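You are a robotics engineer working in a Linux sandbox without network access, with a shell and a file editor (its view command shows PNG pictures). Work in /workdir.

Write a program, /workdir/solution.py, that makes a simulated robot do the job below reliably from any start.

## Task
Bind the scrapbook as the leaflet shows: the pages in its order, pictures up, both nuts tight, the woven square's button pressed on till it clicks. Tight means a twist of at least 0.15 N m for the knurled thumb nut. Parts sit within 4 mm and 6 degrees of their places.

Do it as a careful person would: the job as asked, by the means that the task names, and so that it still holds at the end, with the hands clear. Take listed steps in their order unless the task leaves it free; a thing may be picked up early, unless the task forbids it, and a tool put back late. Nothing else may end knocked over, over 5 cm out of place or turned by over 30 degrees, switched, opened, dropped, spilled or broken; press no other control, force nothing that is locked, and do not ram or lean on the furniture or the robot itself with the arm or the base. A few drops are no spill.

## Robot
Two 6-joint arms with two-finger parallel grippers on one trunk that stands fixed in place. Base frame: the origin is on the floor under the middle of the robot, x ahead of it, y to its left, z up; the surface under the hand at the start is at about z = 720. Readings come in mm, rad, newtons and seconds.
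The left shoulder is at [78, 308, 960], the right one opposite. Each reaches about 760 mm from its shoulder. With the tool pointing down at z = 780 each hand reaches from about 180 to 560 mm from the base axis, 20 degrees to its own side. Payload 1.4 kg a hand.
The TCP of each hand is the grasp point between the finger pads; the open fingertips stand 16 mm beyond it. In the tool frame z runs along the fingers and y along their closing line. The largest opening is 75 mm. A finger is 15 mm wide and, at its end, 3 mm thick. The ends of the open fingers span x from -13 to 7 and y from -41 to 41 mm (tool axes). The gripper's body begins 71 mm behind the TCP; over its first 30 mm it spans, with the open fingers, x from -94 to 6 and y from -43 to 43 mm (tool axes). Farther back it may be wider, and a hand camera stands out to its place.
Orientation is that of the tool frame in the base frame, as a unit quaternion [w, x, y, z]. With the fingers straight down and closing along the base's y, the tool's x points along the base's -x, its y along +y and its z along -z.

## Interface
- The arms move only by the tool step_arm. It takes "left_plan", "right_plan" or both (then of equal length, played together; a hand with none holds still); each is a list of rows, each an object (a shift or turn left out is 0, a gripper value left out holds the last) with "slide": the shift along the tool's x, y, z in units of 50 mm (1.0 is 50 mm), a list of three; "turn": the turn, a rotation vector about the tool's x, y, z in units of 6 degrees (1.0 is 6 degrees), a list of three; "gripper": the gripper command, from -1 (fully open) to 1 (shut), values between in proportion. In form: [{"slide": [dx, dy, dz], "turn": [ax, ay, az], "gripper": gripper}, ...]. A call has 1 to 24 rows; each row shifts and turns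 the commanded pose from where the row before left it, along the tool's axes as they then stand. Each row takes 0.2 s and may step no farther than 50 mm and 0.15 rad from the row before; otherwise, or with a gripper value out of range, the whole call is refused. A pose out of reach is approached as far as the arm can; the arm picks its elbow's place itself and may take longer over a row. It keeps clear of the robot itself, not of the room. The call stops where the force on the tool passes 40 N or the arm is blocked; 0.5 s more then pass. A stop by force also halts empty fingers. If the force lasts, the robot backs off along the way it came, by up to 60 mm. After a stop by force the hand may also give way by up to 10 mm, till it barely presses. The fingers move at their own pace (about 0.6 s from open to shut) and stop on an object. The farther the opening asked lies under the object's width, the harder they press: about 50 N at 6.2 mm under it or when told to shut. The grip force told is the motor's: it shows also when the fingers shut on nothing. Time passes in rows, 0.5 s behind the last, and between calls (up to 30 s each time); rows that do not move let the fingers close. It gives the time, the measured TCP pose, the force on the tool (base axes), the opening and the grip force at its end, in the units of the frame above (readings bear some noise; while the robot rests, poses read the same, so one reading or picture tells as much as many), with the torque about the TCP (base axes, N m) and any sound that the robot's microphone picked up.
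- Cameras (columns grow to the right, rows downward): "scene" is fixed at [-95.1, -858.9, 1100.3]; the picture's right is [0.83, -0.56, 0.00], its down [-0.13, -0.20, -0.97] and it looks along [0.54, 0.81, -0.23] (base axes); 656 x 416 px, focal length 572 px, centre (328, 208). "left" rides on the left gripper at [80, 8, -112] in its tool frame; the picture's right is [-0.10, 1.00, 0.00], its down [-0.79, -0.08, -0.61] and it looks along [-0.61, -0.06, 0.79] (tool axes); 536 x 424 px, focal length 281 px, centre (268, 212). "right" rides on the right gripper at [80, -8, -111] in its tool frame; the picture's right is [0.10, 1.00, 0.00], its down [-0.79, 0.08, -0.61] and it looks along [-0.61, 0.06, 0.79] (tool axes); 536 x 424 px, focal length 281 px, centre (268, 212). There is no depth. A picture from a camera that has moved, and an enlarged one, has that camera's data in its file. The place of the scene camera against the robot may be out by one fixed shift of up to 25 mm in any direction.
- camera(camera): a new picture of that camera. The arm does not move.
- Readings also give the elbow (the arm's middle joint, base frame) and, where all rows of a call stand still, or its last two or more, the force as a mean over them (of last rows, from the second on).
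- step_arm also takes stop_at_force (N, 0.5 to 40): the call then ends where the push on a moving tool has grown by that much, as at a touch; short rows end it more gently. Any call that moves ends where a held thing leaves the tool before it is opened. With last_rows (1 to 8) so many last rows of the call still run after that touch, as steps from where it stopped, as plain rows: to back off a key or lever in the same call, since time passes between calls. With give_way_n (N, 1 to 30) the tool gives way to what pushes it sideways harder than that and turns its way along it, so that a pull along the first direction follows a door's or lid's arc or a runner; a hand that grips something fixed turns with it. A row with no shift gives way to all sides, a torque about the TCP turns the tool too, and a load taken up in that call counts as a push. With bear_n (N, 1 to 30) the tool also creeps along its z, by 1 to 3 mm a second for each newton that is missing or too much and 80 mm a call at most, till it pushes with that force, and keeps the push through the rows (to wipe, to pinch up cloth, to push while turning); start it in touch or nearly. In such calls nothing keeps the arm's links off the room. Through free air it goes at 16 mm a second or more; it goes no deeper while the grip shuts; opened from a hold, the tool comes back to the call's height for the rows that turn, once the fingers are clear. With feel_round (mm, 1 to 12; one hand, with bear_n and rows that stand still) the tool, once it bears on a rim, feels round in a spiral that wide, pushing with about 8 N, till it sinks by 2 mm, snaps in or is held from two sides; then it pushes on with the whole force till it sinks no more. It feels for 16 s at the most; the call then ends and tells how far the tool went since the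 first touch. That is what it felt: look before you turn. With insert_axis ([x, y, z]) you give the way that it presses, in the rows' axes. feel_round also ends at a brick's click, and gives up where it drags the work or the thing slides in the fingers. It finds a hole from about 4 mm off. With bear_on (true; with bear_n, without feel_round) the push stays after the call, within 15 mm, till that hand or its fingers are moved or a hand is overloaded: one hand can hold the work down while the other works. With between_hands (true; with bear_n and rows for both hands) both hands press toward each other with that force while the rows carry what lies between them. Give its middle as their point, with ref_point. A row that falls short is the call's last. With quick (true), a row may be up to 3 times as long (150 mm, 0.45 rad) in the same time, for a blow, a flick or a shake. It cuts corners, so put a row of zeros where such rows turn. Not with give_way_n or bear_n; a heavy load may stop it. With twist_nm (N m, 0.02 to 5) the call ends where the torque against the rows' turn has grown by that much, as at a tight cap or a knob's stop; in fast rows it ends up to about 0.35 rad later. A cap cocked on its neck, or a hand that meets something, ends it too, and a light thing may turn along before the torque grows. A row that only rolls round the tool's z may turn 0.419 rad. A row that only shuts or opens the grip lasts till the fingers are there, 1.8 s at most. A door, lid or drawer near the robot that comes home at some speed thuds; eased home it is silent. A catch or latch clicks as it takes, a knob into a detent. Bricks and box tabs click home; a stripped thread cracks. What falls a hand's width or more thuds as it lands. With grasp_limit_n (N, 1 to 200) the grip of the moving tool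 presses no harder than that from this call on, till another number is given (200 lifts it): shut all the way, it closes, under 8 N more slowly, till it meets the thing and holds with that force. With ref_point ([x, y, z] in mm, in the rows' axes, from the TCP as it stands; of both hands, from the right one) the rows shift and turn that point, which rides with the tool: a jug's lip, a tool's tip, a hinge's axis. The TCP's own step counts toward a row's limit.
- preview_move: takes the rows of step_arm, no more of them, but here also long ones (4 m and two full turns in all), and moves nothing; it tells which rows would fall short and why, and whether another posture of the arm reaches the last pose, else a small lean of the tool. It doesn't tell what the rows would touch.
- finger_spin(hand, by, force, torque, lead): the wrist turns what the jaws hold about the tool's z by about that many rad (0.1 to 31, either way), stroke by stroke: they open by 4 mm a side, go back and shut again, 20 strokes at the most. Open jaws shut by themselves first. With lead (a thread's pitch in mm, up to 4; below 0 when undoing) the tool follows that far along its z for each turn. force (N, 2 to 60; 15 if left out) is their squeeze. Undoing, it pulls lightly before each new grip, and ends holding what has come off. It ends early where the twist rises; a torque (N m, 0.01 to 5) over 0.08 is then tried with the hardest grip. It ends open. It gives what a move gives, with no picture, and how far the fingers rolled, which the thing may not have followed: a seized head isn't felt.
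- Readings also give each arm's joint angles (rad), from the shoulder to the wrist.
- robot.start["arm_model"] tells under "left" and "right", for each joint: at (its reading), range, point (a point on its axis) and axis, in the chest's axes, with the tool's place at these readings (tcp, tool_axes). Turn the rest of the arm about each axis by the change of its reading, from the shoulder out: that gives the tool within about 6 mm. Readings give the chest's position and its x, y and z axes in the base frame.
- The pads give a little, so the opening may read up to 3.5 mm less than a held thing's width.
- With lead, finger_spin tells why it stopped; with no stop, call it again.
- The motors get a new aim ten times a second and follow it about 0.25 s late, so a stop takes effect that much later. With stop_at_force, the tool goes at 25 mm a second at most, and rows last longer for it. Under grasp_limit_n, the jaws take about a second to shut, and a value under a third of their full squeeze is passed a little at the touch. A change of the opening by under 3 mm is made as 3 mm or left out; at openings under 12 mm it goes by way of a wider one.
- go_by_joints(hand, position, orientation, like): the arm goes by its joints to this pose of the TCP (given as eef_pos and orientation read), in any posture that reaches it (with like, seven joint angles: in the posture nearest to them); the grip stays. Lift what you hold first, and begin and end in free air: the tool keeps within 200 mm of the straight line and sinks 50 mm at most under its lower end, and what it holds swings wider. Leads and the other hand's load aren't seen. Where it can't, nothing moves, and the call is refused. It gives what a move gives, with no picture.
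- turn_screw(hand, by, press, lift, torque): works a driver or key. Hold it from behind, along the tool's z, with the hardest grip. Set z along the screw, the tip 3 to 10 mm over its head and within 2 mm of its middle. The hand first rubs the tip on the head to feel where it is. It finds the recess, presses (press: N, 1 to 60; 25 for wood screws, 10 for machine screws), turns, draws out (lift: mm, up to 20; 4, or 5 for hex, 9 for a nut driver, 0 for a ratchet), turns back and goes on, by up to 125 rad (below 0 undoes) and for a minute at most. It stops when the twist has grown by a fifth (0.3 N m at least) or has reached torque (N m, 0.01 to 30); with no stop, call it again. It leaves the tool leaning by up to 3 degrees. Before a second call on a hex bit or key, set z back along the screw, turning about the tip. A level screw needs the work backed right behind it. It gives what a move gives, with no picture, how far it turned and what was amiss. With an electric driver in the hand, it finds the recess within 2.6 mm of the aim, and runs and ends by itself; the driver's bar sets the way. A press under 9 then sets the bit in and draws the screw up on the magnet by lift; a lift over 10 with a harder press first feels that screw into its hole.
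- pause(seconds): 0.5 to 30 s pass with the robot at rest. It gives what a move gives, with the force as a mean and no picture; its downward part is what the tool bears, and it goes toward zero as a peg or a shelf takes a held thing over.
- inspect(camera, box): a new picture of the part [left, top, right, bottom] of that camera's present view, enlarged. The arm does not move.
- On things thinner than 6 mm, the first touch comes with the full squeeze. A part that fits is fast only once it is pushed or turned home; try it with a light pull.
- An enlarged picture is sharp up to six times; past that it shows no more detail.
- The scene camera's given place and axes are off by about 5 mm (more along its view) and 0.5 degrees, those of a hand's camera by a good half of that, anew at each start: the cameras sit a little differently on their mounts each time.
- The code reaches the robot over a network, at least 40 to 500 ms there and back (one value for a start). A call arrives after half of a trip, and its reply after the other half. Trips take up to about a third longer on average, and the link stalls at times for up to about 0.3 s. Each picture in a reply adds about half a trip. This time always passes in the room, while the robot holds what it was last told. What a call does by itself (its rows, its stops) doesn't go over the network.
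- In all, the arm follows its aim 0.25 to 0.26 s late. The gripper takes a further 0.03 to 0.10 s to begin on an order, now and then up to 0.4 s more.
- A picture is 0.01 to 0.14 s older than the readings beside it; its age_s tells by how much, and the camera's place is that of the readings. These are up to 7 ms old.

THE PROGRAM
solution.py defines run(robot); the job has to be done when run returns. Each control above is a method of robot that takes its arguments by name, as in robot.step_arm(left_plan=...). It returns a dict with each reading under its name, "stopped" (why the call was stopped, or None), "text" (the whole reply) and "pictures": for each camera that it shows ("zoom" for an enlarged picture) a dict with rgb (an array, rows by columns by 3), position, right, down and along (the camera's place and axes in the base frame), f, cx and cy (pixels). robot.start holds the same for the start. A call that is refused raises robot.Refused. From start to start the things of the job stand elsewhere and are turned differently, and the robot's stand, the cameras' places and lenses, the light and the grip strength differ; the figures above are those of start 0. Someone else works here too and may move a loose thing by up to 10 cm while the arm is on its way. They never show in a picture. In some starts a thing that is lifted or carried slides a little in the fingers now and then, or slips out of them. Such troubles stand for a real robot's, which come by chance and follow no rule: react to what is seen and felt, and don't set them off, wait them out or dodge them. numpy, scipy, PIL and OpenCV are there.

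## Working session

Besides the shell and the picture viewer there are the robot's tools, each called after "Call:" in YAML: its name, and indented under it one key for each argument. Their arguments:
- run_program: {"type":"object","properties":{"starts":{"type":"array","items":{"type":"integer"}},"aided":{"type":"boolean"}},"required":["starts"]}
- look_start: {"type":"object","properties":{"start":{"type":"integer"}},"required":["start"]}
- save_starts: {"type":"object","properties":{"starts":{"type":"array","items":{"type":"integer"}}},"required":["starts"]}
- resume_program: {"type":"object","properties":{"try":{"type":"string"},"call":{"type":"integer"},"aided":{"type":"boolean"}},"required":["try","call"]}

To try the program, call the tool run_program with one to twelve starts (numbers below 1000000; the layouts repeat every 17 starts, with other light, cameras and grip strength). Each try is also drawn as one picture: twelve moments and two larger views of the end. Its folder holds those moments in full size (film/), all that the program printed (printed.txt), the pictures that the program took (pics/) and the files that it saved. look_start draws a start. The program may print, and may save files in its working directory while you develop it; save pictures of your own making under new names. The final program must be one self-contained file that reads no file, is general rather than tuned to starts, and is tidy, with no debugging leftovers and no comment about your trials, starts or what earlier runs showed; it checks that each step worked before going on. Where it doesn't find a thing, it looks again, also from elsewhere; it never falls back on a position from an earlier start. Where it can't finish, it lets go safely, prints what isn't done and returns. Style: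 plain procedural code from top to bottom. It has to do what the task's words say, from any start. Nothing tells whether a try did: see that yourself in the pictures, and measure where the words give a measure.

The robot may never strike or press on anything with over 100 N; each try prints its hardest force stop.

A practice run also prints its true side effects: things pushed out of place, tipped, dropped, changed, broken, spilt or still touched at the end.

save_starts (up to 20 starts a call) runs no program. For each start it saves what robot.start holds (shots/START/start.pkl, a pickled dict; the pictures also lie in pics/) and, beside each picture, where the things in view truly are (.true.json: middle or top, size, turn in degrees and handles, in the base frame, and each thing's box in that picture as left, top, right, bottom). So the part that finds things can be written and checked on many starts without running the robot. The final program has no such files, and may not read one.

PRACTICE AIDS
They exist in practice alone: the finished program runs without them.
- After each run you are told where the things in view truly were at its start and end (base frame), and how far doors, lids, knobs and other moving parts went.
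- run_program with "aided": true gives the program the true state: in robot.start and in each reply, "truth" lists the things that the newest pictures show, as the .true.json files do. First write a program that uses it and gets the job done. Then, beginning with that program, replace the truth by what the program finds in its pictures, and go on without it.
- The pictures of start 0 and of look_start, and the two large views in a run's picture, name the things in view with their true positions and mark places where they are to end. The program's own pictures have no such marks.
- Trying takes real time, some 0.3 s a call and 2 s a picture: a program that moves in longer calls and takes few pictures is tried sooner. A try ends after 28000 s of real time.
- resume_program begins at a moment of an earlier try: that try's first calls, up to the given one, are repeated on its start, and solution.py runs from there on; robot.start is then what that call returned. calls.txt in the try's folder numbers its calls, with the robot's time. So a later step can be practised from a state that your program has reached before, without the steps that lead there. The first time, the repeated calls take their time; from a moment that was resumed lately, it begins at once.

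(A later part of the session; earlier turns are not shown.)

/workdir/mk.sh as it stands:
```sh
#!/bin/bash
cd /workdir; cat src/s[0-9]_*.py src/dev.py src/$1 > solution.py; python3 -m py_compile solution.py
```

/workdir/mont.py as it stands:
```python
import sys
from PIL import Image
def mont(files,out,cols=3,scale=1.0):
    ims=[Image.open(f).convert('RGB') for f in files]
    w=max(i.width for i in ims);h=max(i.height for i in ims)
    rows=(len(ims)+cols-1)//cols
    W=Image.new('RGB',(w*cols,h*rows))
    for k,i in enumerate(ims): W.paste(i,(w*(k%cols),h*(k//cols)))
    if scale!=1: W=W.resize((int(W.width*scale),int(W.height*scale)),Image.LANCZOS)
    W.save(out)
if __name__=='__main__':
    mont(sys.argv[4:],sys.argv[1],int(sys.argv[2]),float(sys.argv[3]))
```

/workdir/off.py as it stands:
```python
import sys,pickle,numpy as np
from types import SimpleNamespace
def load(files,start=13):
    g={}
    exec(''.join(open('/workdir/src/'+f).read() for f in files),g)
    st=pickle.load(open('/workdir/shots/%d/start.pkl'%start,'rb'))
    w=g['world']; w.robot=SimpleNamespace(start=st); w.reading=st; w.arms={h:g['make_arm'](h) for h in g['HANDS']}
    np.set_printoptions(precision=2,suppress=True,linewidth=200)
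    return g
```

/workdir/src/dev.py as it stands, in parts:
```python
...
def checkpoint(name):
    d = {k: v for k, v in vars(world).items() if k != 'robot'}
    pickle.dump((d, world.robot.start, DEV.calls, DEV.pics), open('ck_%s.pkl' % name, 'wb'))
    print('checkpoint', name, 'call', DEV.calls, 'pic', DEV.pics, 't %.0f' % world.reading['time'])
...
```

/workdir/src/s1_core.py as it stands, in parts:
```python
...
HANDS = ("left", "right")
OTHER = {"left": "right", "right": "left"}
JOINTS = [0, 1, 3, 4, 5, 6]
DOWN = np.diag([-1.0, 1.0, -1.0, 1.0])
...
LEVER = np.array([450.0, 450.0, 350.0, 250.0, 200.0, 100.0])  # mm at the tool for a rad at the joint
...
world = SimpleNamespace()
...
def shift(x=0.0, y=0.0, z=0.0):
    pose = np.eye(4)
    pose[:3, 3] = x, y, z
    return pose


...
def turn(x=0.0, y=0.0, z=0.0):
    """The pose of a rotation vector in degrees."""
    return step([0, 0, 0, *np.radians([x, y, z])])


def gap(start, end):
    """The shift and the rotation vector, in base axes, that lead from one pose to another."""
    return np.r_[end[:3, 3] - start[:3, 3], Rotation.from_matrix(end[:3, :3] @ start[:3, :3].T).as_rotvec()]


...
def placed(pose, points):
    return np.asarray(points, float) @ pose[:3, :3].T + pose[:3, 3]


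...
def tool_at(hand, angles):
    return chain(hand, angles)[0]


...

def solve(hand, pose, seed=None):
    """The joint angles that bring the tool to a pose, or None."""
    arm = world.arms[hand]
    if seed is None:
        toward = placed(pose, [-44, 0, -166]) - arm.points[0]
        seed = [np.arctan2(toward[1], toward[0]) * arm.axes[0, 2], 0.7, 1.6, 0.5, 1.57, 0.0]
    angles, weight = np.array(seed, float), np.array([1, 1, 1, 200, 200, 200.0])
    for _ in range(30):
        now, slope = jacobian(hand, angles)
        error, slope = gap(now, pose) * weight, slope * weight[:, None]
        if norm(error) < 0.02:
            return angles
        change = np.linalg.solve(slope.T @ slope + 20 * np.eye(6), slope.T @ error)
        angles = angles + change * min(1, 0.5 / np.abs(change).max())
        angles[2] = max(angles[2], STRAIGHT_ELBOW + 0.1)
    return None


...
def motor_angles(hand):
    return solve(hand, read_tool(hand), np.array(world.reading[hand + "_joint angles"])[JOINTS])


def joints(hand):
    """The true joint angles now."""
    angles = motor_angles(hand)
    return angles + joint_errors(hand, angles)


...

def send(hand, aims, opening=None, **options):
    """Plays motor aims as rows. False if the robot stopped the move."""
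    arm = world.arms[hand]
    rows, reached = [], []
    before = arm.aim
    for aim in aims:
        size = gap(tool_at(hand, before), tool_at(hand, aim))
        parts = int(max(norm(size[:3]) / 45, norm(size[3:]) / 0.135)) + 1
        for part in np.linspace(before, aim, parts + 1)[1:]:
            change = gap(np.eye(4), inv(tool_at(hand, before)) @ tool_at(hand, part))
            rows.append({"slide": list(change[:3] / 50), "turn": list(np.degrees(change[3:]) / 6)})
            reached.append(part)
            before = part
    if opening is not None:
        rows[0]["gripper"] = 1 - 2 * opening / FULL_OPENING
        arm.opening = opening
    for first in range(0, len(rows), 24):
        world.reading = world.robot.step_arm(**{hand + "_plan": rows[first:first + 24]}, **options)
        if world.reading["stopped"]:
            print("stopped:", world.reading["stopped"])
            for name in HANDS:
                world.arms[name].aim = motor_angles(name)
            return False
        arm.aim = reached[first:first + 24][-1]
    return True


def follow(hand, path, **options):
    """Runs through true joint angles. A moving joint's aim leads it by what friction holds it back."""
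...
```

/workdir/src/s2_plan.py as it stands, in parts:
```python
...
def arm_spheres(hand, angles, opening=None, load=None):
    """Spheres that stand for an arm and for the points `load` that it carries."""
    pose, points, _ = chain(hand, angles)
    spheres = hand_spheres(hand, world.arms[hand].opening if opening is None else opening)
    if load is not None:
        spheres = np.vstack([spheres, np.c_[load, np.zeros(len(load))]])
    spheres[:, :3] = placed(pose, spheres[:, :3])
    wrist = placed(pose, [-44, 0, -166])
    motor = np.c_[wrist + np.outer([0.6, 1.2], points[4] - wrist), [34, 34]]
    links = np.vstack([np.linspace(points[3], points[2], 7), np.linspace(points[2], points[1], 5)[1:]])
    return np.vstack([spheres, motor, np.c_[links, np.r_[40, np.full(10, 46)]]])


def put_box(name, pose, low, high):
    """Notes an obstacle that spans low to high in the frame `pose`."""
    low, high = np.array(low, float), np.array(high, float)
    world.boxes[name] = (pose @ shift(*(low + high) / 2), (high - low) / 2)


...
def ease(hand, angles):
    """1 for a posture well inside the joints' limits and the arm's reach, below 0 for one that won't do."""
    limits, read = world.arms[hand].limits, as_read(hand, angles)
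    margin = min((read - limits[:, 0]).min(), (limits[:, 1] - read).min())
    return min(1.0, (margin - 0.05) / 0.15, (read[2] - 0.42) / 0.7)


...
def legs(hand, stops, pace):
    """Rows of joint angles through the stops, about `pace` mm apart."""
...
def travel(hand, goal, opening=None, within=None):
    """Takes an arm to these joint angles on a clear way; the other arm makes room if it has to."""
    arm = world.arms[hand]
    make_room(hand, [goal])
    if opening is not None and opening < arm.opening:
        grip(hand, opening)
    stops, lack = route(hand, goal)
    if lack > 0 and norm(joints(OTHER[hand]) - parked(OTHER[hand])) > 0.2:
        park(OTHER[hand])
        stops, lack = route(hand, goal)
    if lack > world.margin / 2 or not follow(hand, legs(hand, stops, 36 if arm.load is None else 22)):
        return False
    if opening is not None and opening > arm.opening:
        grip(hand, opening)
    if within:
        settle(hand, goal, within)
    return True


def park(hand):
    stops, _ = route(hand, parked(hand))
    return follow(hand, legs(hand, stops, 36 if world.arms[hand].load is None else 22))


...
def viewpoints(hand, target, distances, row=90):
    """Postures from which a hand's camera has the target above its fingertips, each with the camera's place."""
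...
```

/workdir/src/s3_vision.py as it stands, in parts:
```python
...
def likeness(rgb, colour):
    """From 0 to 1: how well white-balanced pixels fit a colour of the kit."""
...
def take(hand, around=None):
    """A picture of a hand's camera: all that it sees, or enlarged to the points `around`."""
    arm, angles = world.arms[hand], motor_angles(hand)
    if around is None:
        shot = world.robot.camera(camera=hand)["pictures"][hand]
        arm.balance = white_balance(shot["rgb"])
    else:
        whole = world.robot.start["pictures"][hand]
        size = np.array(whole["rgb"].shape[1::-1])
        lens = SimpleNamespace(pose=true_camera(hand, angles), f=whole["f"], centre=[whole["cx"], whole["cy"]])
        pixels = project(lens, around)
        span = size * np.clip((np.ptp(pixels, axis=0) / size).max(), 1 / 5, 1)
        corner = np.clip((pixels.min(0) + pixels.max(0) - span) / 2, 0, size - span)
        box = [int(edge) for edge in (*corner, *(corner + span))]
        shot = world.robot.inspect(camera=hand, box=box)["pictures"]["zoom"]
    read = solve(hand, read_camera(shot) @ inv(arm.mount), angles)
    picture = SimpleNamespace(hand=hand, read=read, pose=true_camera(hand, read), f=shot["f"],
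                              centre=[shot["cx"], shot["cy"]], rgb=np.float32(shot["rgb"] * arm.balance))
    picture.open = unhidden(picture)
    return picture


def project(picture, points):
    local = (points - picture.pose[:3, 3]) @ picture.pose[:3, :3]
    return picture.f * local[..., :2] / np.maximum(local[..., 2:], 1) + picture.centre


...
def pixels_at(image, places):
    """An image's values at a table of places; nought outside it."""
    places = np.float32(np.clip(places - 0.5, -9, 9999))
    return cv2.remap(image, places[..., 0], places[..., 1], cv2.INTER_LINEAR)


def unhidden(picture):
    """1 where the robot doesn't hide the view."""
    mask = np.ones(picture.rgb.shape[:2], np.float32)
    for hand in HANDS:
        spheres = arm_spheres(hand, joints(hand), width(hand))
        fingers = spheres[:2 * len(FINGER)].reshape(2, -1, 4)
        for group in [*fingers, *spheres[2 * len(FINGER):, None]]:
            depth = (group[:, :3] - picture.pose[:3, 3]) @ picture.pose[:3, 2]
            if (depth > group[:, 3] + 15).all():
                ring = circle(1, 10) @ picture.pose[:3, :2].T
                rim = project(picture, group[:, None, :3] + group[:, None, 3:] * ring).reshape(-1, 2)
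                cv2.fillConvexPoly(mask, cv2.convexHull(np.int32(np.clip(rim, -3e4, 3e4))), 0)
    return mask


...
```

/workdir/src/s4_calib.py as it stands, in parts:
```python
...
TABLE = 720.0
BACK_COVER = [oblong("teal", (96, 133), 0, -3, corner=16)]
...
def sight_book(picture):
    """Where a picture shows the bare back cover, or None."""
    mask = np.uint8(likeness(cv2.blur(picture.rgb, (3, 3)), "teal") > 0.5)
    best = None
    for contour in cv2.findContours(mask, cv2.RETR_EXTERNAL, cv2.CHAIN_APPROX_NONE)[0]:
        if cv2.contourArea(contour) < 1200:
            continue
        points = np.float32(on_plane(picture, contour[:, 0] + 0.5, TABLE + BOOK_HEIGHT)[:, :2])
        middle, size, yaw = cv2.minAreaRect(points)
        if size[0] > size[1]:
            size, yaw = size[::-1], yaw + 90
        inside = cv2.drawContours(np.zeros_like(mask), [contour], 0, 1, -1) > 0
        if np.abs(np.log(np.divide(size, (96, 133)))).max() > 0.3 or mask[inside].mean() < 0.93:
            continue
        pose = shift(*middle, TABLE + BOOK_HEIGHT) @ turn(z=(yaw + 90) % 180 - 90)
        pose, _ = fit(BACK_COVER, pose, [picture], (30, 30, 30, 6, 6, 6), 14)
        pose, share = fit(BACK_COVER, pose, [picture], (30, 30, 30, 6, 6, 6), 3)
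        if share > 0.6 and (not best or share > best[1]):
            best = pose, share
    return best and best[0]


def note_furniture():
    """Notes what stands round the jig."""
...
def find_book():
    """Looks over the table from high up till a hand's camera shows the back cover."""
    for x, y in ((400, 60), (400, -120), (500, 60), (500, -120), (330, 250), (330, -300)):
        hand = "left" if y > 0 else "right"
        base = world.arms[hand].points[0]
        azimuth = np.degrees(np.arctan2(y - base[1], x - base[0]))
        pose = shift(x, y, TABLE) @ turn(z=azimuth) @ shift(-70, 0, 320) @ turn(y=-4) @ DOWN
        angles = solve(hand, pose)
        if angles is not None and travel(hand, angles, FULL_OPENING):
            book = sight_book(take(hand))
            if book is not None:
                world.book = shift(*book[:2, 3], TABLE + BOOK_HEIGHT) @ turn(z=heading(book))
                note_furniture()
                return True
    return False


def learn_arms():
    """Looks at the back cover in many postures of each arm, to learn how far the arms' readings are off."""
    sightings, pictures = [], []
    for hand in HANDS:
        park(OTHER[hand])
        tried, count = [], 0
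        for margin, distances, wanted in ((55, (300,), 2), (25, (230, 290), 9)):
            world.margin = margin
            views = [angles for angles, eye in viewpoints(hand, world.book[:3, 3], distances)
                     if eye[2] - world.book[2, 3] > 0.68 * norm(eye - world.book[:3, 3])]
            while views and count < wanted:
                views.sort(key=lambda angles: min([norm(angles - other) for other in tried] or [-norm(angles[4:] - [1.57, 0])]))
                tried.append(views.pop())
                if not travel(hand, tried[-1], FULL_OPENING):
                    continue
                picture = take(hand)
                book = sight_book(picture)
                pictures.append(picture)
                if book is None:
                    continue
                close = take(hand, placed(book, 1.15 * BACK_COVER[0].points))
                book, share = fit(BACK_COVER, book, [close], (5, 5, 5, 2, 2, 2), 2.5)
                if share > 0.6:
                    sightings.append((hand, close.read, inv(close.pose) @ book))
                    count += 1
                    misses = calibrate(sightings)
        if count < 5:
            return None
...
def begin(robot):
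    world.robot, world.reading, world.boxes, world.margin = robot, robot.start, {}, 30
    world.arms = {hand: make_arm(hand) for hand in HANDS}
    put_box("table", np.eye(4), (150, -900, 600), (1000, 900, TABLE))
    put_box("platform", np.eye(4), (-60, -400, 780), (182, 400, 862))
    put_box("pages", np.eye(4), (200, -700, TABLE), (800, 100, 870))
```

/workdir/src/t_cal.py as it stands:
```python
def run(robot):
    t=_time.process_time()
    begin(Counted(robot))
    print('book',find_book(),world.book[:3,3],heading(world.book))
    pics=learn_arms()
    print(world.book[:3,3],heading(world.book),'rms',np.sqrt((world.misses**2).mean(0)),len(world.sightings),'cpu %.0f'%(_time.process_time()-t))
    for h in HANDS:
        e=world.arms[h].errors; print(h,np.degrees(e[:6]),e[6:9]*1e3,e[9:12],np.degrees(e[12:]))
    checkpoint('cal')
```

Call:
run_program:
  starts: [0,12,3]
  aided: true

```text
start 0: the program crashed; ended at 181 s after 76 calls; force stops 1, the hardest at 41 N; side effects: none; picture: runs/014_start0/film.png
truly, at the start (base frame, mm): red scrapbook page middle [466.0, -358.0, 797.0], turned 180.0 degrees; spine spacer middle [435.0, 170.0, 735.0], turned -91.0 degrees; orange scrapbook page middle [298.0, -358.0, 797.0], turned 180.0 degrees; spine spacer middle [435.0, 126.0, 735.0], turned -90.0 degrees; yellow scrapbook page middle [382.0, -358.0, 797.0], turned 180.0 degrees; spine spacer middle [435.0, 82.0, 735.0], turned -89.0 degrees; green scrapbook page middle [424.0, -358.0, 797.0], turned -180.0 degrees; spine spacer middle [435.0, 38.0, 735.0], turned -91.0 degrees; purple scrapbook page middle [340.0, -358.0, 797.0], turned -180.0 degrees; spine spacer middle [435.0, -6.0, 735.0], turned -90.0 degrees; scrapbook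 front cover middle [505.0, -358.0, 792.0], turned 180.0 degrees; woven square middle [320.0, 147.0, 737.0], turned -86.0 degrees; wooden button middle [560.0, 172.0, 725.0], turned -17.0 degrees; knurled thumb nut middle [311.0, -205.0, 726.0], turned 41.0 degrees; yellow bead middle [280.0, -563.0, 727.0], turned 0.0 degrees; yellow bead middle [280.0, -613.0, 727.0], turned 0.0 degrees
truly, at the end (base frame, mm): red scrapbook page middle [466.0, -358.0, 797.0], turned 180.0 degrees; orange scrapbook page middle [298.0, -358.0, 797.0], turned 180.0 degrees; yellow scrapbook page middle [382.0, -358.0, 797.0], turned 180.0 degrees; green scrapbook page middle [424.0, -358.0, 797.0], turned -180.0 degrees; spine spacer middle [439.0, 137.0, 735.0], turned -101.0 degrees; purple scrapbook page middle [340.0, -358.0, 797.0], turned -180.0 degrees; spine spacer middle [435.0, -11.0, 735.0], turned -103.0 degrees; scrapbook front cover middle [505.0, -358.0, 792.0], turned 180.0 degrees; woven square middle [320.0, 147.0, 737.0], turned -86.0 degrees; wooden button middle [560.0, 172.0, 725.0], turned -17.0 degrees; knurled thumb nut middle [311.0, -205.0, 726.0], turned 41.0 degrees; knurled thumb nut middle [476.0, -212.0, 726.0], turned -25.0 degrees; scrapbook back cover middle [395.0, -133.0, 756.0], turned -90.0 degrees; scrapbook leaflet middle [645.0, -98.0, 853.0], turned -92.0 degrees; rose calyx middle [355.0, -505.0, 725.0], turned -90.0 degrees; short stem middle [440.0, -498.0, 771.0], turned -90.0 degrees
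book True [ 424.34 -123.92  739.  ] 5.078805795353371
stopped: stopped in row 8 (left hand): the force on the tool passed its limit at 41 N (the readings are from after the stop); the commanded pose is now the measured one
Traceback (most recent call last):
  File "solution.py", line 743, in run
    print(world.book[:3,3],heading(world.book),'rms',np.sqrt((world.misses**2).mean(0)),len(world.sightings),'cpu %.0f'%(_time.process_time()-t))
                                                              ^^^^^^^^^^^^
AttributeError: 'types.SimpleNamespace' object has no attribute 'misses'

start 12: the program crashed; ended at 34 s after 18 calls; force stops 0; side effects: none; picture: runs/014_start12/film.png
truly, at the start (base frame, mm): red scrapbook page middle [566.0, -208.0, 797.0], turned 180.0 degrees; spine spacer middle [535.0, 320.0, 735.0], turned -91.0 degrees; orange scrapbook page middle [398.0, -208.0, 797.0], turned 180.0 degrees; spine spacer middle [535.0, 276.0, 735.0], turned -90.0 degrees; yellow scrapbook page middle [482.0, -208.0, 797.0], turned 180.0 degrees; spine spacer middle [535.0, 232.0, 735.0], turned -89.0 degrees; green scrapbook page middle [524.0, -208.0, 797.0], turned -180.0 degrees; spine spacer middle [535.0, 188.0, 735.0], turned -91.0 degrees; purple scrapbook page middle [440.0, -208.0, 797.0], turned -180.0 degrees; spine spacer middle [535.0, 144.0, 735.0], turned -90.0 degrees; scrapbook front cover middle [605.0, -208.0, 792.0], turned 180.0 degrees; woven square middle [416.0, 297.0, 737.0], turned -94.0 degrees; wooden button middle [450.0, 189.0, 725.0], turned 65.0 degrees; knurled thumb nut middle [344.0, 124.0, 726.0], turned 32.0 degrees; knurled thumb nut middle [351.0, -96.0, 726.0], turned 84.0 degrees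; yellow bead middle [380.0, -513.0, 727.0], turned 0.0 degrees
truly, at the end (base frame, mm): red scrapbook page middle [566.0, -208.0, 797.0], turned 180.0 degrees; spine spacer middle [535.0, 320.0, 735.0], turned -91.0 degrees; orange scrapbook page middle [398.0, -208.0, 797.0], turned 180.0 degrees; spine spacer middle [535.0, 276.0, 735.0], turned -90.0 degrees; yellow scrapbook page middle [482.0, -208.0, 797.0], turned 180.0 degrees; spine spacer middle [535.0, 232.0, 735.0], turned -89.0 degrees; green scrapbook page middle [524.0, -208.0, 797.0], turned -180.0 degrees; spine spacer middle [535.0, 188.0, 735.0], turned -91.0 degrees; purple scrapbook page middle [440.0, -208.0, 797.0], turned -180.0 degrees; spine spacer middle [535.0, 144.0, 735.0], turned -90.0 degrees; scrapbook front cover middle [605.0, -208.0, 792.0], turned 180.0 degrees; woven square middle [416.0, 297.0, 737.0], turned -94.0 degrees; wooden button middle [450.0, 189.0, 725.0], turned 65.0 degrees; knurled thumb nut middle [344.0, 124.0, 726.0], turned 32.0 degrees; knurled thumb nut middle [351.0, -96.0, 726.0], turned 84.0 degrees; yellow bead middle [380.0, -413.0, 727.0], turned 0.0 degrees
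book True [495.44   6.6  739.  ] -1.4057275703352814
Traceback (most recent call last):
  File "solution.py", line 742, in run
    pics=learn_arms()
  File "solution.py", line 684, in learn_arms
    picture = take(hand)
  File "solution.py", line 716, in take
    p = _take(hand, around); DEV.pics += 1; p.n = DEV.pics
  File "solution.py", line 473, in take
    picture = SimpleNamespace(hand=hand, read=read, pose=true_camera(hand, read), f=shot["f"],
                                                         ~~~~~~~~~~~^^^^^^^^^^^^
  File "solution.py", line 454, in true_camera
    return tool_at(hand, read + joint_errors(hand, read, errors)) @ arm.mount @ step(errors[9:])
                                ~~~~~~~~~~~~^^^^^^^^^^^^^^^^^^^^
  File "solution.py", line 142, in joint_errors
    pose, points, axes = chain(hand, angles)
                         ~~~~~^^^^^^^^^^^^^^
  File "solution.py", line 106, in chain
    link[:3, :3] = cv2.Rodrigues(arm.axes[i] * (angles[i] - arm.at[i]))[0]
                                                ~~~~~~^^^
TypeError: 'NoneType' object is not subscriptable

start 3: the program ran to its end; ended at 127 s after 66 calls; force stops 0; side effects: none; picture: runs/014_start3/film.png
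truly, at the start (base frame, mm): red scrapbook page middle [466.0, -158.0, 797.0], turned 180.0 degrees; spine spacer middle [435.0, 370.0, 735.0], turned -91.0 degrees; orange scrapbook page middle [298.0, -158.0, 797.0], turned 180.0 degrees; spine spacer middle [435.0, 326.0, 735.0], turned -90.0 degrees; yellow scrapbook page middle [382.0, -158.0, 797.0], turned 180.0 degrees; spine spacer middle [435.0, 282.0, 735.0], turned -89.0 degrees; green scrapbook page middle [424.0, -158.0, 797.0], turned -180.0 degrees; spine spacer middle [435.0, 238.0, 735.0], turned -91.0 degrees; purple scrapbook page middle [340.0, -158.0, 797.0], turned -180.0 degrees; spine spacer middle [435.0, 194.0, 735.0], turned -90.0 degrees; scrapbook front cover middle [505.0, -158.0, 792.0], turned 180.0 degrees; woven square middle [320.0, 347.0, 737.0], turned -86.0 degrees; wooden button middle [284.0, 265.0, 725.0], turned 137.0 degrees; knurled thumb nut middle [506.0, 179.0, 726.0], turned -129.0 degrees; knurled thumb nut middle [285.0, 16.0, 726.0], turned 92.0 degrees; long stem middle [440.0, -448.0, 791.0], turned -90.0 degrees
truly, at the end (base frame, mm): red scrapbook page middle [466.0, -158.0, 797.0], turned 180.0 degrees; spine spacer middle [435.0, 370.0, 735.0], turned -91.0 degrees; orange scrapbook page middle [298.0, -158.0, 797.0], turned 180.0 degrees; spine spacer middle [422.0, 311.0, 737.0], turned -151.0 degrees; yellow scrapbook page middle [382.0, -158.0, 797.0], turned 180.0 degrees; spine spacer middle [435.0, 282.0, 735.0], turned -89.0 degrees; green scrapbook page middle [424.0, -158.0, 797.0], turned -180.0 degrees; spine spacer middle [435.0, 238.0, 735.0], turned -91.0 degrees; purple scrapbook page middle [340.0, -158.0, 797.0], turned -180.0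 degrees; spine spacer middle [435.0, 194.0, 735.0], turned -90.0 degrees; scrapbook front cover middle [505.0, -158.0, 792.0], turned 180.0 degrees; woven square middle [320.0, 347.0, 737.0], turned -86.0 degrees; wooden button middle [284.0, 265.0, 725.0], turned 137.0 degrees; knurled thumb nut middle [506.0, 179.0, 726.0], turned -129.0 degrees; knurled thumb nut middle [285.0, 16.0, 726.0], turned 92.0 degrees; scrapbook back cover middle [395.0, 67.0, 756.0], turned -90.0 degrees
book True [394.6   63.97 739.  ] -2.168801567957778
[399.21  76.71 736.73] 1.689722297190763 rms [0.97 0.82 0.87 0.83 0.72 0.57] 18 cpu 14
left [-2.14 -0.54  0.7  -0.36  0.24  1.66] [0.18 1.08 3.97] [-2.66 -1.69  0.76] [ 0.01 -0.11 -0.  ]
right [ 1.36 -0.58 -0.22 -3.82  0.37 -1.12] [0.72 2.9  4.53] [ 2.55  0.17 -0.96] [ 0.23  0.13 -0.05]
checkpoint cal call 66 pic 37 t 127
```

```bash
cd /workdir && cat runs/014_start0/calls.txt | head -60 | tr '\n' ';'; python3 mont.py /tmp/m.png 6 0.6 runs/014_start0/p0{01,02,03,04,05,06,07,08,09,10,11,12,13,14,15,16,17,18,19,20,21,22,23,24}.png
```

```text
1 2.8 s step_arm;2 3.2 s camera;3 5.8 s step_arm;4 9.9 s step_arm;5 10.3 s camera;6 11.0 s inspect;7 16.9 s step_arm;8 17.4 s camera;9 23.4 s step_arm;10 27.6 s step_arm;11 28.1 s camera;12 28.7 s inspect;13 34.9 s step_arm;14 37.5 s step_arm;15 37.9 s camera;16 43.9 s step_arm;17 48.4 s step_arm;18 48.8 s camera;19 54.8 s step_arm;20 56.9 s step_arm;21 57.4 s camera;22 63.4 s step_arm;23 64.7 s step_arm;24 65.1 s camera;25 65.8 s inspect;26 69.2 s step_arm;27 69.6 s camera;28 70.2 s inspect;29 76.5 s step_arm;30 76.9 s camera;31 77.6 s inspect;32 84.9 s step_arm;33 87.8 s step_arm;34 88.2 s camera;35 88.9 s inspect;36 93.8 s step_arm;37 94.2 s camera;38 100.2 s step_arm;39 102.5 s step_arm;40 103.0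 s camera;41 107.1 s step_arm;42 107.5 s camera;43 108.2 s inspect;44 111.3 s step_arm;45 111.7 s camera;46 112.3 s inspect;47 116.7 s step_arm;48 117.1 s camera;49 117.8 s inspect;50 120.9 s step_arm;51 127.4 s step_arm;52 127.8 s camera;53 133.9 s step_arm;54 135.1 s step_arm;55 135.5 s camera;56 141.5 s step_arm;57 144.2 s step_arm;58 144.7 s camera;59 146.8 s step_arm;60 147.2 s camera;
```

View /tmp/m.png

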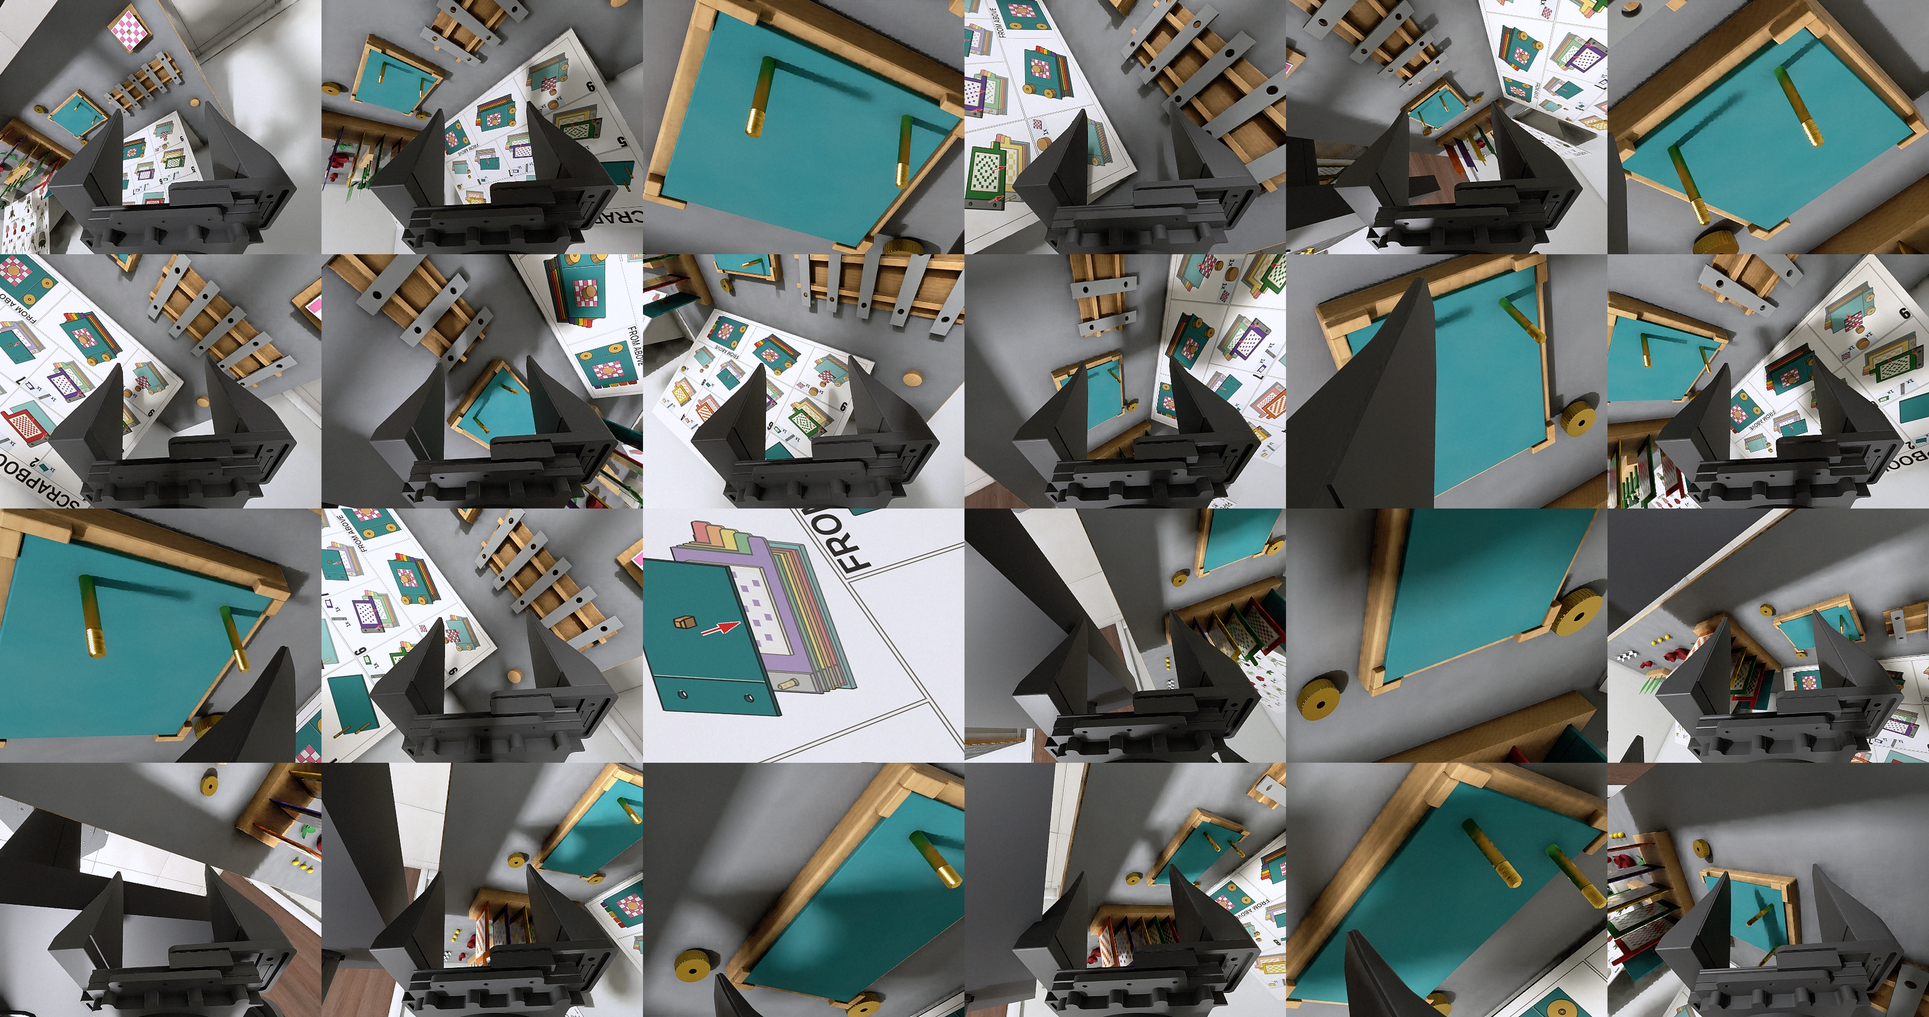

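```bash
cd /workdir && cat >> off.py <<'E'
import cv2
def pic(folder,n):
    d=pickle.load(open('%s/p%03d.pkl'%(folder,n),'rb')); p=SimpleNamespace(**d)
    p.rgb=np.float32(cv2.imread('%s/p%03d.png'%(folder,n))[...,::-1]); p.open=np.float32(np.unpackbits(d['open'])[:d['shape'][0]*d['shape'][1]].reshape(d['shape'])); return p
def lib(start=13):
    import glob,os
    return load([os.path.basename(f) for f in sorted(glob.glob('/workdir/src/s[0-9]_*.py'))],start)
E
python3 - <<'E'
from off import *
globals().update(lib(0))
begin(world.robot)
world.book=shift(424.34,-123.92,739)@turn(z=5.08); note_furniture(); world.margin=55
v=list(viewpoints('left',world.book[:3,3],(300,)))
for a,e in v[:30]:
    c=SimpleNamespace(pose=tool_at('left',a)@world.arms['left'].mount,f=281,centre=[268,212]); print(a,e,project(c,world.book[:3,3]))
for n in (1,2,4,5):
    p=pic('runs/014_start0',n); print(n,p.read,project(p,world.book[:3,3]),p.reading['left_eef_pos'],p.reading['left_joint angles'])
E
```

```text
1 [ 0.34  0.35  1.22  1.52  1.57 -0.11] [129.98 196.61] [366.2, 195.6, 1026.7] [0.34, 0.351, 0.0, 1.218, 1.525, 1.566, -0.108]
2 [ 0.61  0.49  1.65  0.54  1.55 -0.07] [146.37 139.77] [428.4, 39.8, 878.6] [0.616, 0.485, 0.0, 1.653, 0.536, 1.553, -0.072]
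4 [0.14 1.11 1.28 0.63 0.7  1.09] [234.78 -83.29] [501.4, 84.7, 788.1] [0.138, 1.108, 0.0, 1.278, 0.632, 0.703, 1.093]
5 [ 0.44  0.44  1.81  0.48  1.09 -1.44] [269.77 180.62] [453.8, 73.2, 867.8] [0.438, 0.44, 0.0, 1.812, 0.473, 1.089, -1.435]
```

```bash
cd /workdir && python3 - <<'E'
from off import *
globals().update(lib(0))
begin(world.robot)
world.book=shift(424.34,-123.92,739)@turn(z=5.08); note_furniture(); world.margin=25
v=list(viewpoints('left',world.book[:3,3],(230,290)))
for a,e in v[:12]:
    c=SimpleNamespace(pose=tool_at('left',a)@world.arms['left'].mount,f=281,centre=[268,212]); print(a,e,project(c,world.book[:3,3]))
print(world.arms['left'].mount, DOWN)
E
```

```text
[0.86 0.8  1.27 0.59 1.57 0.  ] [327.83  -3.13 909.28] [268.  90.]
[0.86 0.59 1.44 0.63 1.57 0.  ] [302.66  28.38 953.7 ] [268.  90.]
[ 0.65  0.88  1.2   0.62  1.14 -0.01] [375.9   38.19 894.8 ] [268.  90.]
[ 0.6   0.69  1.36  0.67  1.11 -0.07] [363.26  80.48 935.44] [268.  90.]
[1.07 0.88 1.19 0.62 2.01 0.02] [279.15 -44.98 898.97] [268.  90.]
[1.12 0.69 1.36 0.67 2.03 0.07] [241.28 -24.38 940.7 ] [268.  90.]
[ 0.5   1.09  1.    0.72  0.77 -0.02] [413.15  70.22 861.82] [268.  90.]
[ 0.41  0.95  1.12  0.82  0.74 -0.15] [410.23 120.86 893.86] [268.  90.]
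[1.23 1.1  0.98 0.73 2.37 0.03] [240.35 -78.34 869.27] [268.  90.]
[ 0.95  0.75  1.37  0.52  1.61 -0.62] [364.04   8.45 917.16] [268.  90.]
[ 0.94  0.56  1.51  0.58  1.61 -0.63] [348.31  42.98 963.64] [268.  90.]
[ 0.74  0.77  1.36  0.53  1.17 -0.63] [412.41  50.03 888.99] [268.  90.]
[[  -0.1    -0.79   -0.61   79.42]
 [   1.     -0.08   -0.06    7.42]
 [  -0.     -0.61    0.79 -111.63]
 [   0.      0.      0.      1.  ]] [[-1.  0.  0.  0.]
 [ 0.  1.  0.  0.]
 [ 0.  0. -1.  0.]
 [ 0.  0.  0.  1.]]
```

```bash
cd /workdir && cat > src/t_motion.py <<'E'
def run(robot):
    begin(robot); h='left'; arm=world.arms[h]
    def st(tag): print(tag,'aim-q',((arm.aim-motor_angles(h))*1000).round(), '|', world.reading['text'].split('\n')[0][:330], [k for k in world.reading if k not in robot.start])
    q=np.array([0.61,0.6,0.9,1.65,1.57,0]); follow(h,legs(h,[joints(h),q],36)); st('limit')
    print([l[:200] for l in world.reading['text'].split('\n')[1:] if not l.startswith(('left_','right_','chest','time'))])
    q=np.array([0.3,0.4,1.6,0.8,1.57,0]); follow(h,legs(h,[joints(h),q],36)); st('back')
    T=tool_at(h,q); x,y,z,w=Rotation.from_matrix(T[:3,:3]).as_quat()
    world.reading=robot.go_by_joints(hand=h,position=list(T[:3,3]),orientation=[w,x,y,z],like=list(np.insert(q,2,0))); arm.aim=q; st('gbj')
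    for d in (0.2,-0.2):
        q=q+d; follow(h,legs(h,[joints(h),q],36)); st('move'); print((joints(h)-q)*1000)
    q=np.array([0.0,1.0,0.3,0.8,1.57,0]); follow(h,legs(h,[joints(h),q],36)); st('stretch')
    q=np.array([0.3,0.4,1.6,0.8,1.57,0]); follow(h,legs(h,[joints(h),q],36)); st('back')
E
./mk.sh t_motion.py
```

```text
(no output)
```

Call:
run_program:
  starts: [0]

```text
start 0: the program crashed; ended at 15 s after 6 calls; force stops 0; side effects: none; picture: runs/015_start0/film.png
truly, at the start (base frame, mm): red scrapbook page middle [466.0, -358.0, 797.0], turned 180.0 degrees; spine spacer middle [435.0, 170.0, 735.0], turned -91.0 degrees; orange scrapbook page middle [298.0, -358.0, 797.0], turned 180.0 degrees; spine spacer middle [435.0, 126.0, 735.0], turned -90.0 degrees; yellow scrapbook page middle [382.0, -358.0, 797.0], turned 180.0 degrees; spine spacer middle [435.0, 82.0, 735.0], turned -89.0 degrees; green scrapbook page middle [424.0, -358.0, 797.0], turned -180.0 degrees; spine spacer middle [435.0, 38.0, 735.0], turned -91.0 degrees; purple scrapbook page middle [340.0, -358.0, 797.0], turned -180.0 degrees; spine spacer middle [435.0, -6.0, 735.0], turned -90.0 degrees; scrapbook front cover middle [505.0, -358.0, 792.0], turned 180.0 degrees; woven square middle [320.0, 147.0, 737.0], turned -86.0 degrees; wooden button middle [560.0, 172.0, 725.0], turned -17.0 degrees; knurled thumb nut middle [311.0, -205.0, 726.0], turned 41.0 degrees; yellow bead middle [280.0, -563.0, 727.0], turned 0.0 degrees; yellow bead middle [280.0, -613.0, 727.0], turned 0.0 degrees
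truly, at the end (base frame, mm): red scrapbook page middle [466.0, -358.0, 797.0], turned 180.0 degrees; spine spacer middle [435.0, 170.0, 735.0], turned -91.0 degrees; orange scrapbook page middle [298.0, -358.0, 797.0], turned 180.0 degrees; spine spacer middle [435.0, 126.0, 735.0], turned -90.0 degrees; yellow scrapbook page middle [382.0, -358.0, 797.0], turned 180.0 degrees; spine spacer middle [435.0, 82.0, 735.0], turned -89.0 degrees; green scrapbook page middle [424.0, -358.0, 797.0], turned -180.0 degrees; spine spacer middle [435.0, 38.0, 735.0], turned -91.0 degrees; purple scrapbook page middle [340.0, -358.0, 797.0], turned -180.0 degrees; spine spacer middle [435.0, -6.0, 735.0], turned -90.0 degrees; scrapbook front cover middle [505.0, -358.0, 792.0], turned 180.0 degrees; woven square middle [320.0, 147.0, 737.0], turned -86.0 degrees; wooden button middle [560.0, 172.0, 725.0], turned -17.0 degrees; knurled thumb nut middle [311.0, -205.0, 726.0], turned 41.0 degrees; yellow bead middle [280.0, -563.0, 727.0], turned 0.0 degrees; yellow bead middle [280.0, -613.0, 727.0], turned 0.0 degrees
limit aim-q [ 409.  217. -333.  131.  -10.  162.] | time: 2.3 ['left hand out of reach, approached as far as the arm can', "left joints allow a turn about the tool's z of"]
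['left hand out of reach, approached as far as the arm can: row 8 (row 8: joint 4 at its end (1 is at the shoulder); short by 13.0 mm and 0.017 rad)', "left joints allow a turn about the tool's z of: [1.92, -2.269]"]
back aim-q [434.  55. -96.  32.  55. 182.] | time: 4.7 ["left joints allow a turn about the tool's z of"]
gbj aim-q [-1. 11. -9. 13. 10.  9.] | time: 6.0 []
move aim-q [ 5. 14.  4. 11.  6. 11.] | time: 8.6 ["left joints allow a turn about the tool's z of"]
[-0.27 -0.37  3.44 -6.31  2.56 -4.27]
move aim-q [ -6. -15.  -8. -13.  -8.  -9.] | time: 11.4 ["left joints allow a turn about the tool's z of"]
[ 0.63  0.78  1.17  7.75 -1.47  1.71]
Traceback (most recent call last):
  File "solution.py", line 748, in run
    q=np.array([0.0,1.0,0.3,0.8,1.57,0]); follow(h,legs(h,[joints(h),q],36)); st('stretch')
                                                                              ~~^^^^^^^^^^^
  File "solution.py", line 740, in st
    def st(tag): print(tag,'aim-q',((arm.aim-motor_angles(h))*1000).round(), '|', world.reading['text'].split('\n')[0][:330], [k for k in world.reading if k not in robot.start])
                                     ~~~~~~~^~~~~~~~~~~~~~~~
TypeError: unsupported operand type(s) for -: 'float' and 'NoneType'
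```

```bash
cd /workdir && python3 - <<'E'
import re
def sub(f,a,b,n=1):
    s=open('src/'+f).read(); assert a in s,(f,a); open('src/'+f,'w').write(s.replace(a,b))
sub('s1_core.py','''def solve(hand, pose, seed=None):
    """The joint angles that bring the tool to a pose, or None."""''','''def solve(hand, pose, seed=None, nearest=False):
    """The joint angles that bring the tool to a pose; out of reach the nearest ones, or None."""''')
sub('s1_core.py','''STRAIGHT_ELBOW + 0.1)
    return None''','''STRAIGHT_ELBOW + 0.1)
    return angles if nearest else None''')
sub('s1_core.py','''np.array(world.reading[hand + "_joint angles"])[JOINTS])''','''np.array(world.reading[hand + "_joint angles"])[JOINTS], True)''')
sub('s1_core.py','''def send(hand, aims,''','''def aim_here(hand):
    """Makes the present pose the commanded one, from which later rows count."""
    reading = world.reading
    world.arms[hand].aim = motor_angles(hand)
    try:
        world.reading = world.robot.go_by_joints(hand=hand, position=reading[hand + "_eef_pos"],
                                                 orientation=reading[hand + "_orientation"],
                                                 like=reading[hand + "_joint angles"])
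    except world.robot.Refused:
        pass


def send(hand, aims,''')
sub('s1_core.py','''    for aim in aims:
        size''','''    for aim in np.clip(aims, arm.limits[:, 0] + 0.015, arm.limits[:, 1] - 0.015):
        size''')
sub('s1_core.py','''            return False
        arm.aim = reached''','''            return False
        if any("out of reach" in name for name in world.reading):
            print("out of reach", [v for k, v in world.reading.items() if "out of reach" in k])
            aim_here(hand)
            return False
        arm.aim = reached''')
sub('s3_vision.py','inv(arm.mount), angles)','inv(arm.mount), angles, True)')
sub('s2_plan.py','''np.linspace(points[2], points[1], 5)[1:]])
    return np.vstack([spheres, motor, np.c_[links, np.r_[40, np.full(10, 46)]]])''','''np.linspace(points[2], points[1], 5)[1:3]])
    return np.vstack([spheres, motor, np.c_[links, np.r_[40, np.full(8, 46)]]])''')
sub('s4_calib.py','''        if share > 0.6 and (not best or share > best[1]):''','''        rim = project(picture, placed(pose, BACK_COVER[0].points + 2.5 * BACK_COVER[0].normals - [0, 0, 3]))[None]
        if share > 0.6 and likeness(pixels_at(picture.rgb, rim), "wood").mean() > 0.4 and (not best or share > best[1]):''')
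sub('s4_calib.py','''        pose = shift(x, y, TABLE) @ turn(z=azimuth) @ shift(-70, 0, 320) @ turn(y=-4) @ DOWN
        angles = solve(hand, pose)
        if angles is not None and travel''','''        pose = shift(x, y, TABLE) @ turn(z=azimuth) @ shift(-130, 0, 270) @ turn(y=-12) @ DOWN
        angles = solve(hand, pose)
        if angles is not None and ease(hand, angles) > 0 and travel''')
sub('s4_calib.py','''(25, (230, 290), 9)''','''(25, (220, 290, 380), 9)''')
sub('s4_calib.py','''norm(angles - other) for other''','''norm((angles - other) * np.sqrt(LEVER)) for other''')
sub('s4_calib.py','''    put_box("platform"''','''    put_box("loose things", np.eye(4), (150, -900, 600), (1000, 900, TABLE + 20))
    put_box("platform"''')
sub('s4_calib.py','''    put_box("table"''','''    for hand in HANDS:
        aim_here(hand)
    put_box("table"''')
sub('s4_calib.py','''                if book is None:
                    continue''','''                if book is None or norm(gap(book, world.book)[:3]) > 90:
                    continue''')
sub('t_cal.py',"    checkpoint('cal')","""    for h,pts in (('left',[(-60,280),(40,215),(170,280),(-130,90)]),('right',[(-60,-225),(60,-225),(-130,-80),(90,-100)])):
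        park(OTHER[h])
        for x,y in pts:
            t=placed(world.book,[x,y,0 if y>-200 else 90]); v=[(a,e) for a,e in viewpoints(h,t,(270,))]
            v.sort(key=lambda r:-r[1][2]+80*norm(r[0][4:]-[1.57,0])+(0 if y>-200 else 1.0*r[1][0]))
            if v and travel(h,v[0][0]): take(h); take(h,t+np.array([[70,70,0],[-70,70,0],[70,-70,0],[-70,-70,0]]))
    checkpoint('cal')""")
E
sed -i 's/    begin(rb)/    pass/' off.py; python3 - <<'E'
s=open('/workdir/off.py').read()
s=s.replace("w.robot=SimpleNamespace(start=st)","w.robot=SimpleNamespace(start=st,go_by_joints=lambda **k:st,Refused=KeyError)")
open('/workdir/off.py','w').write(s)
E
cat > ed.py <<'E'
def sub(f,a,b):
    s=open('/workdir/src/'+f).read(); assert s.count(a)==1,(f,s.count(a),a); open('/workdir/src/'+f,'w').write(s.replace(a,b))
def between(f,a,b,new):
    s=open('/workdir/src/'+f).read(); i=s.index(a); j=s.index(b,i) if b else len(s); open('/workdir/src/'+f,'w').write(s[:i]+new+s[j:])
E
./mk.sh t_cal.py
```

```text
(no output)
```

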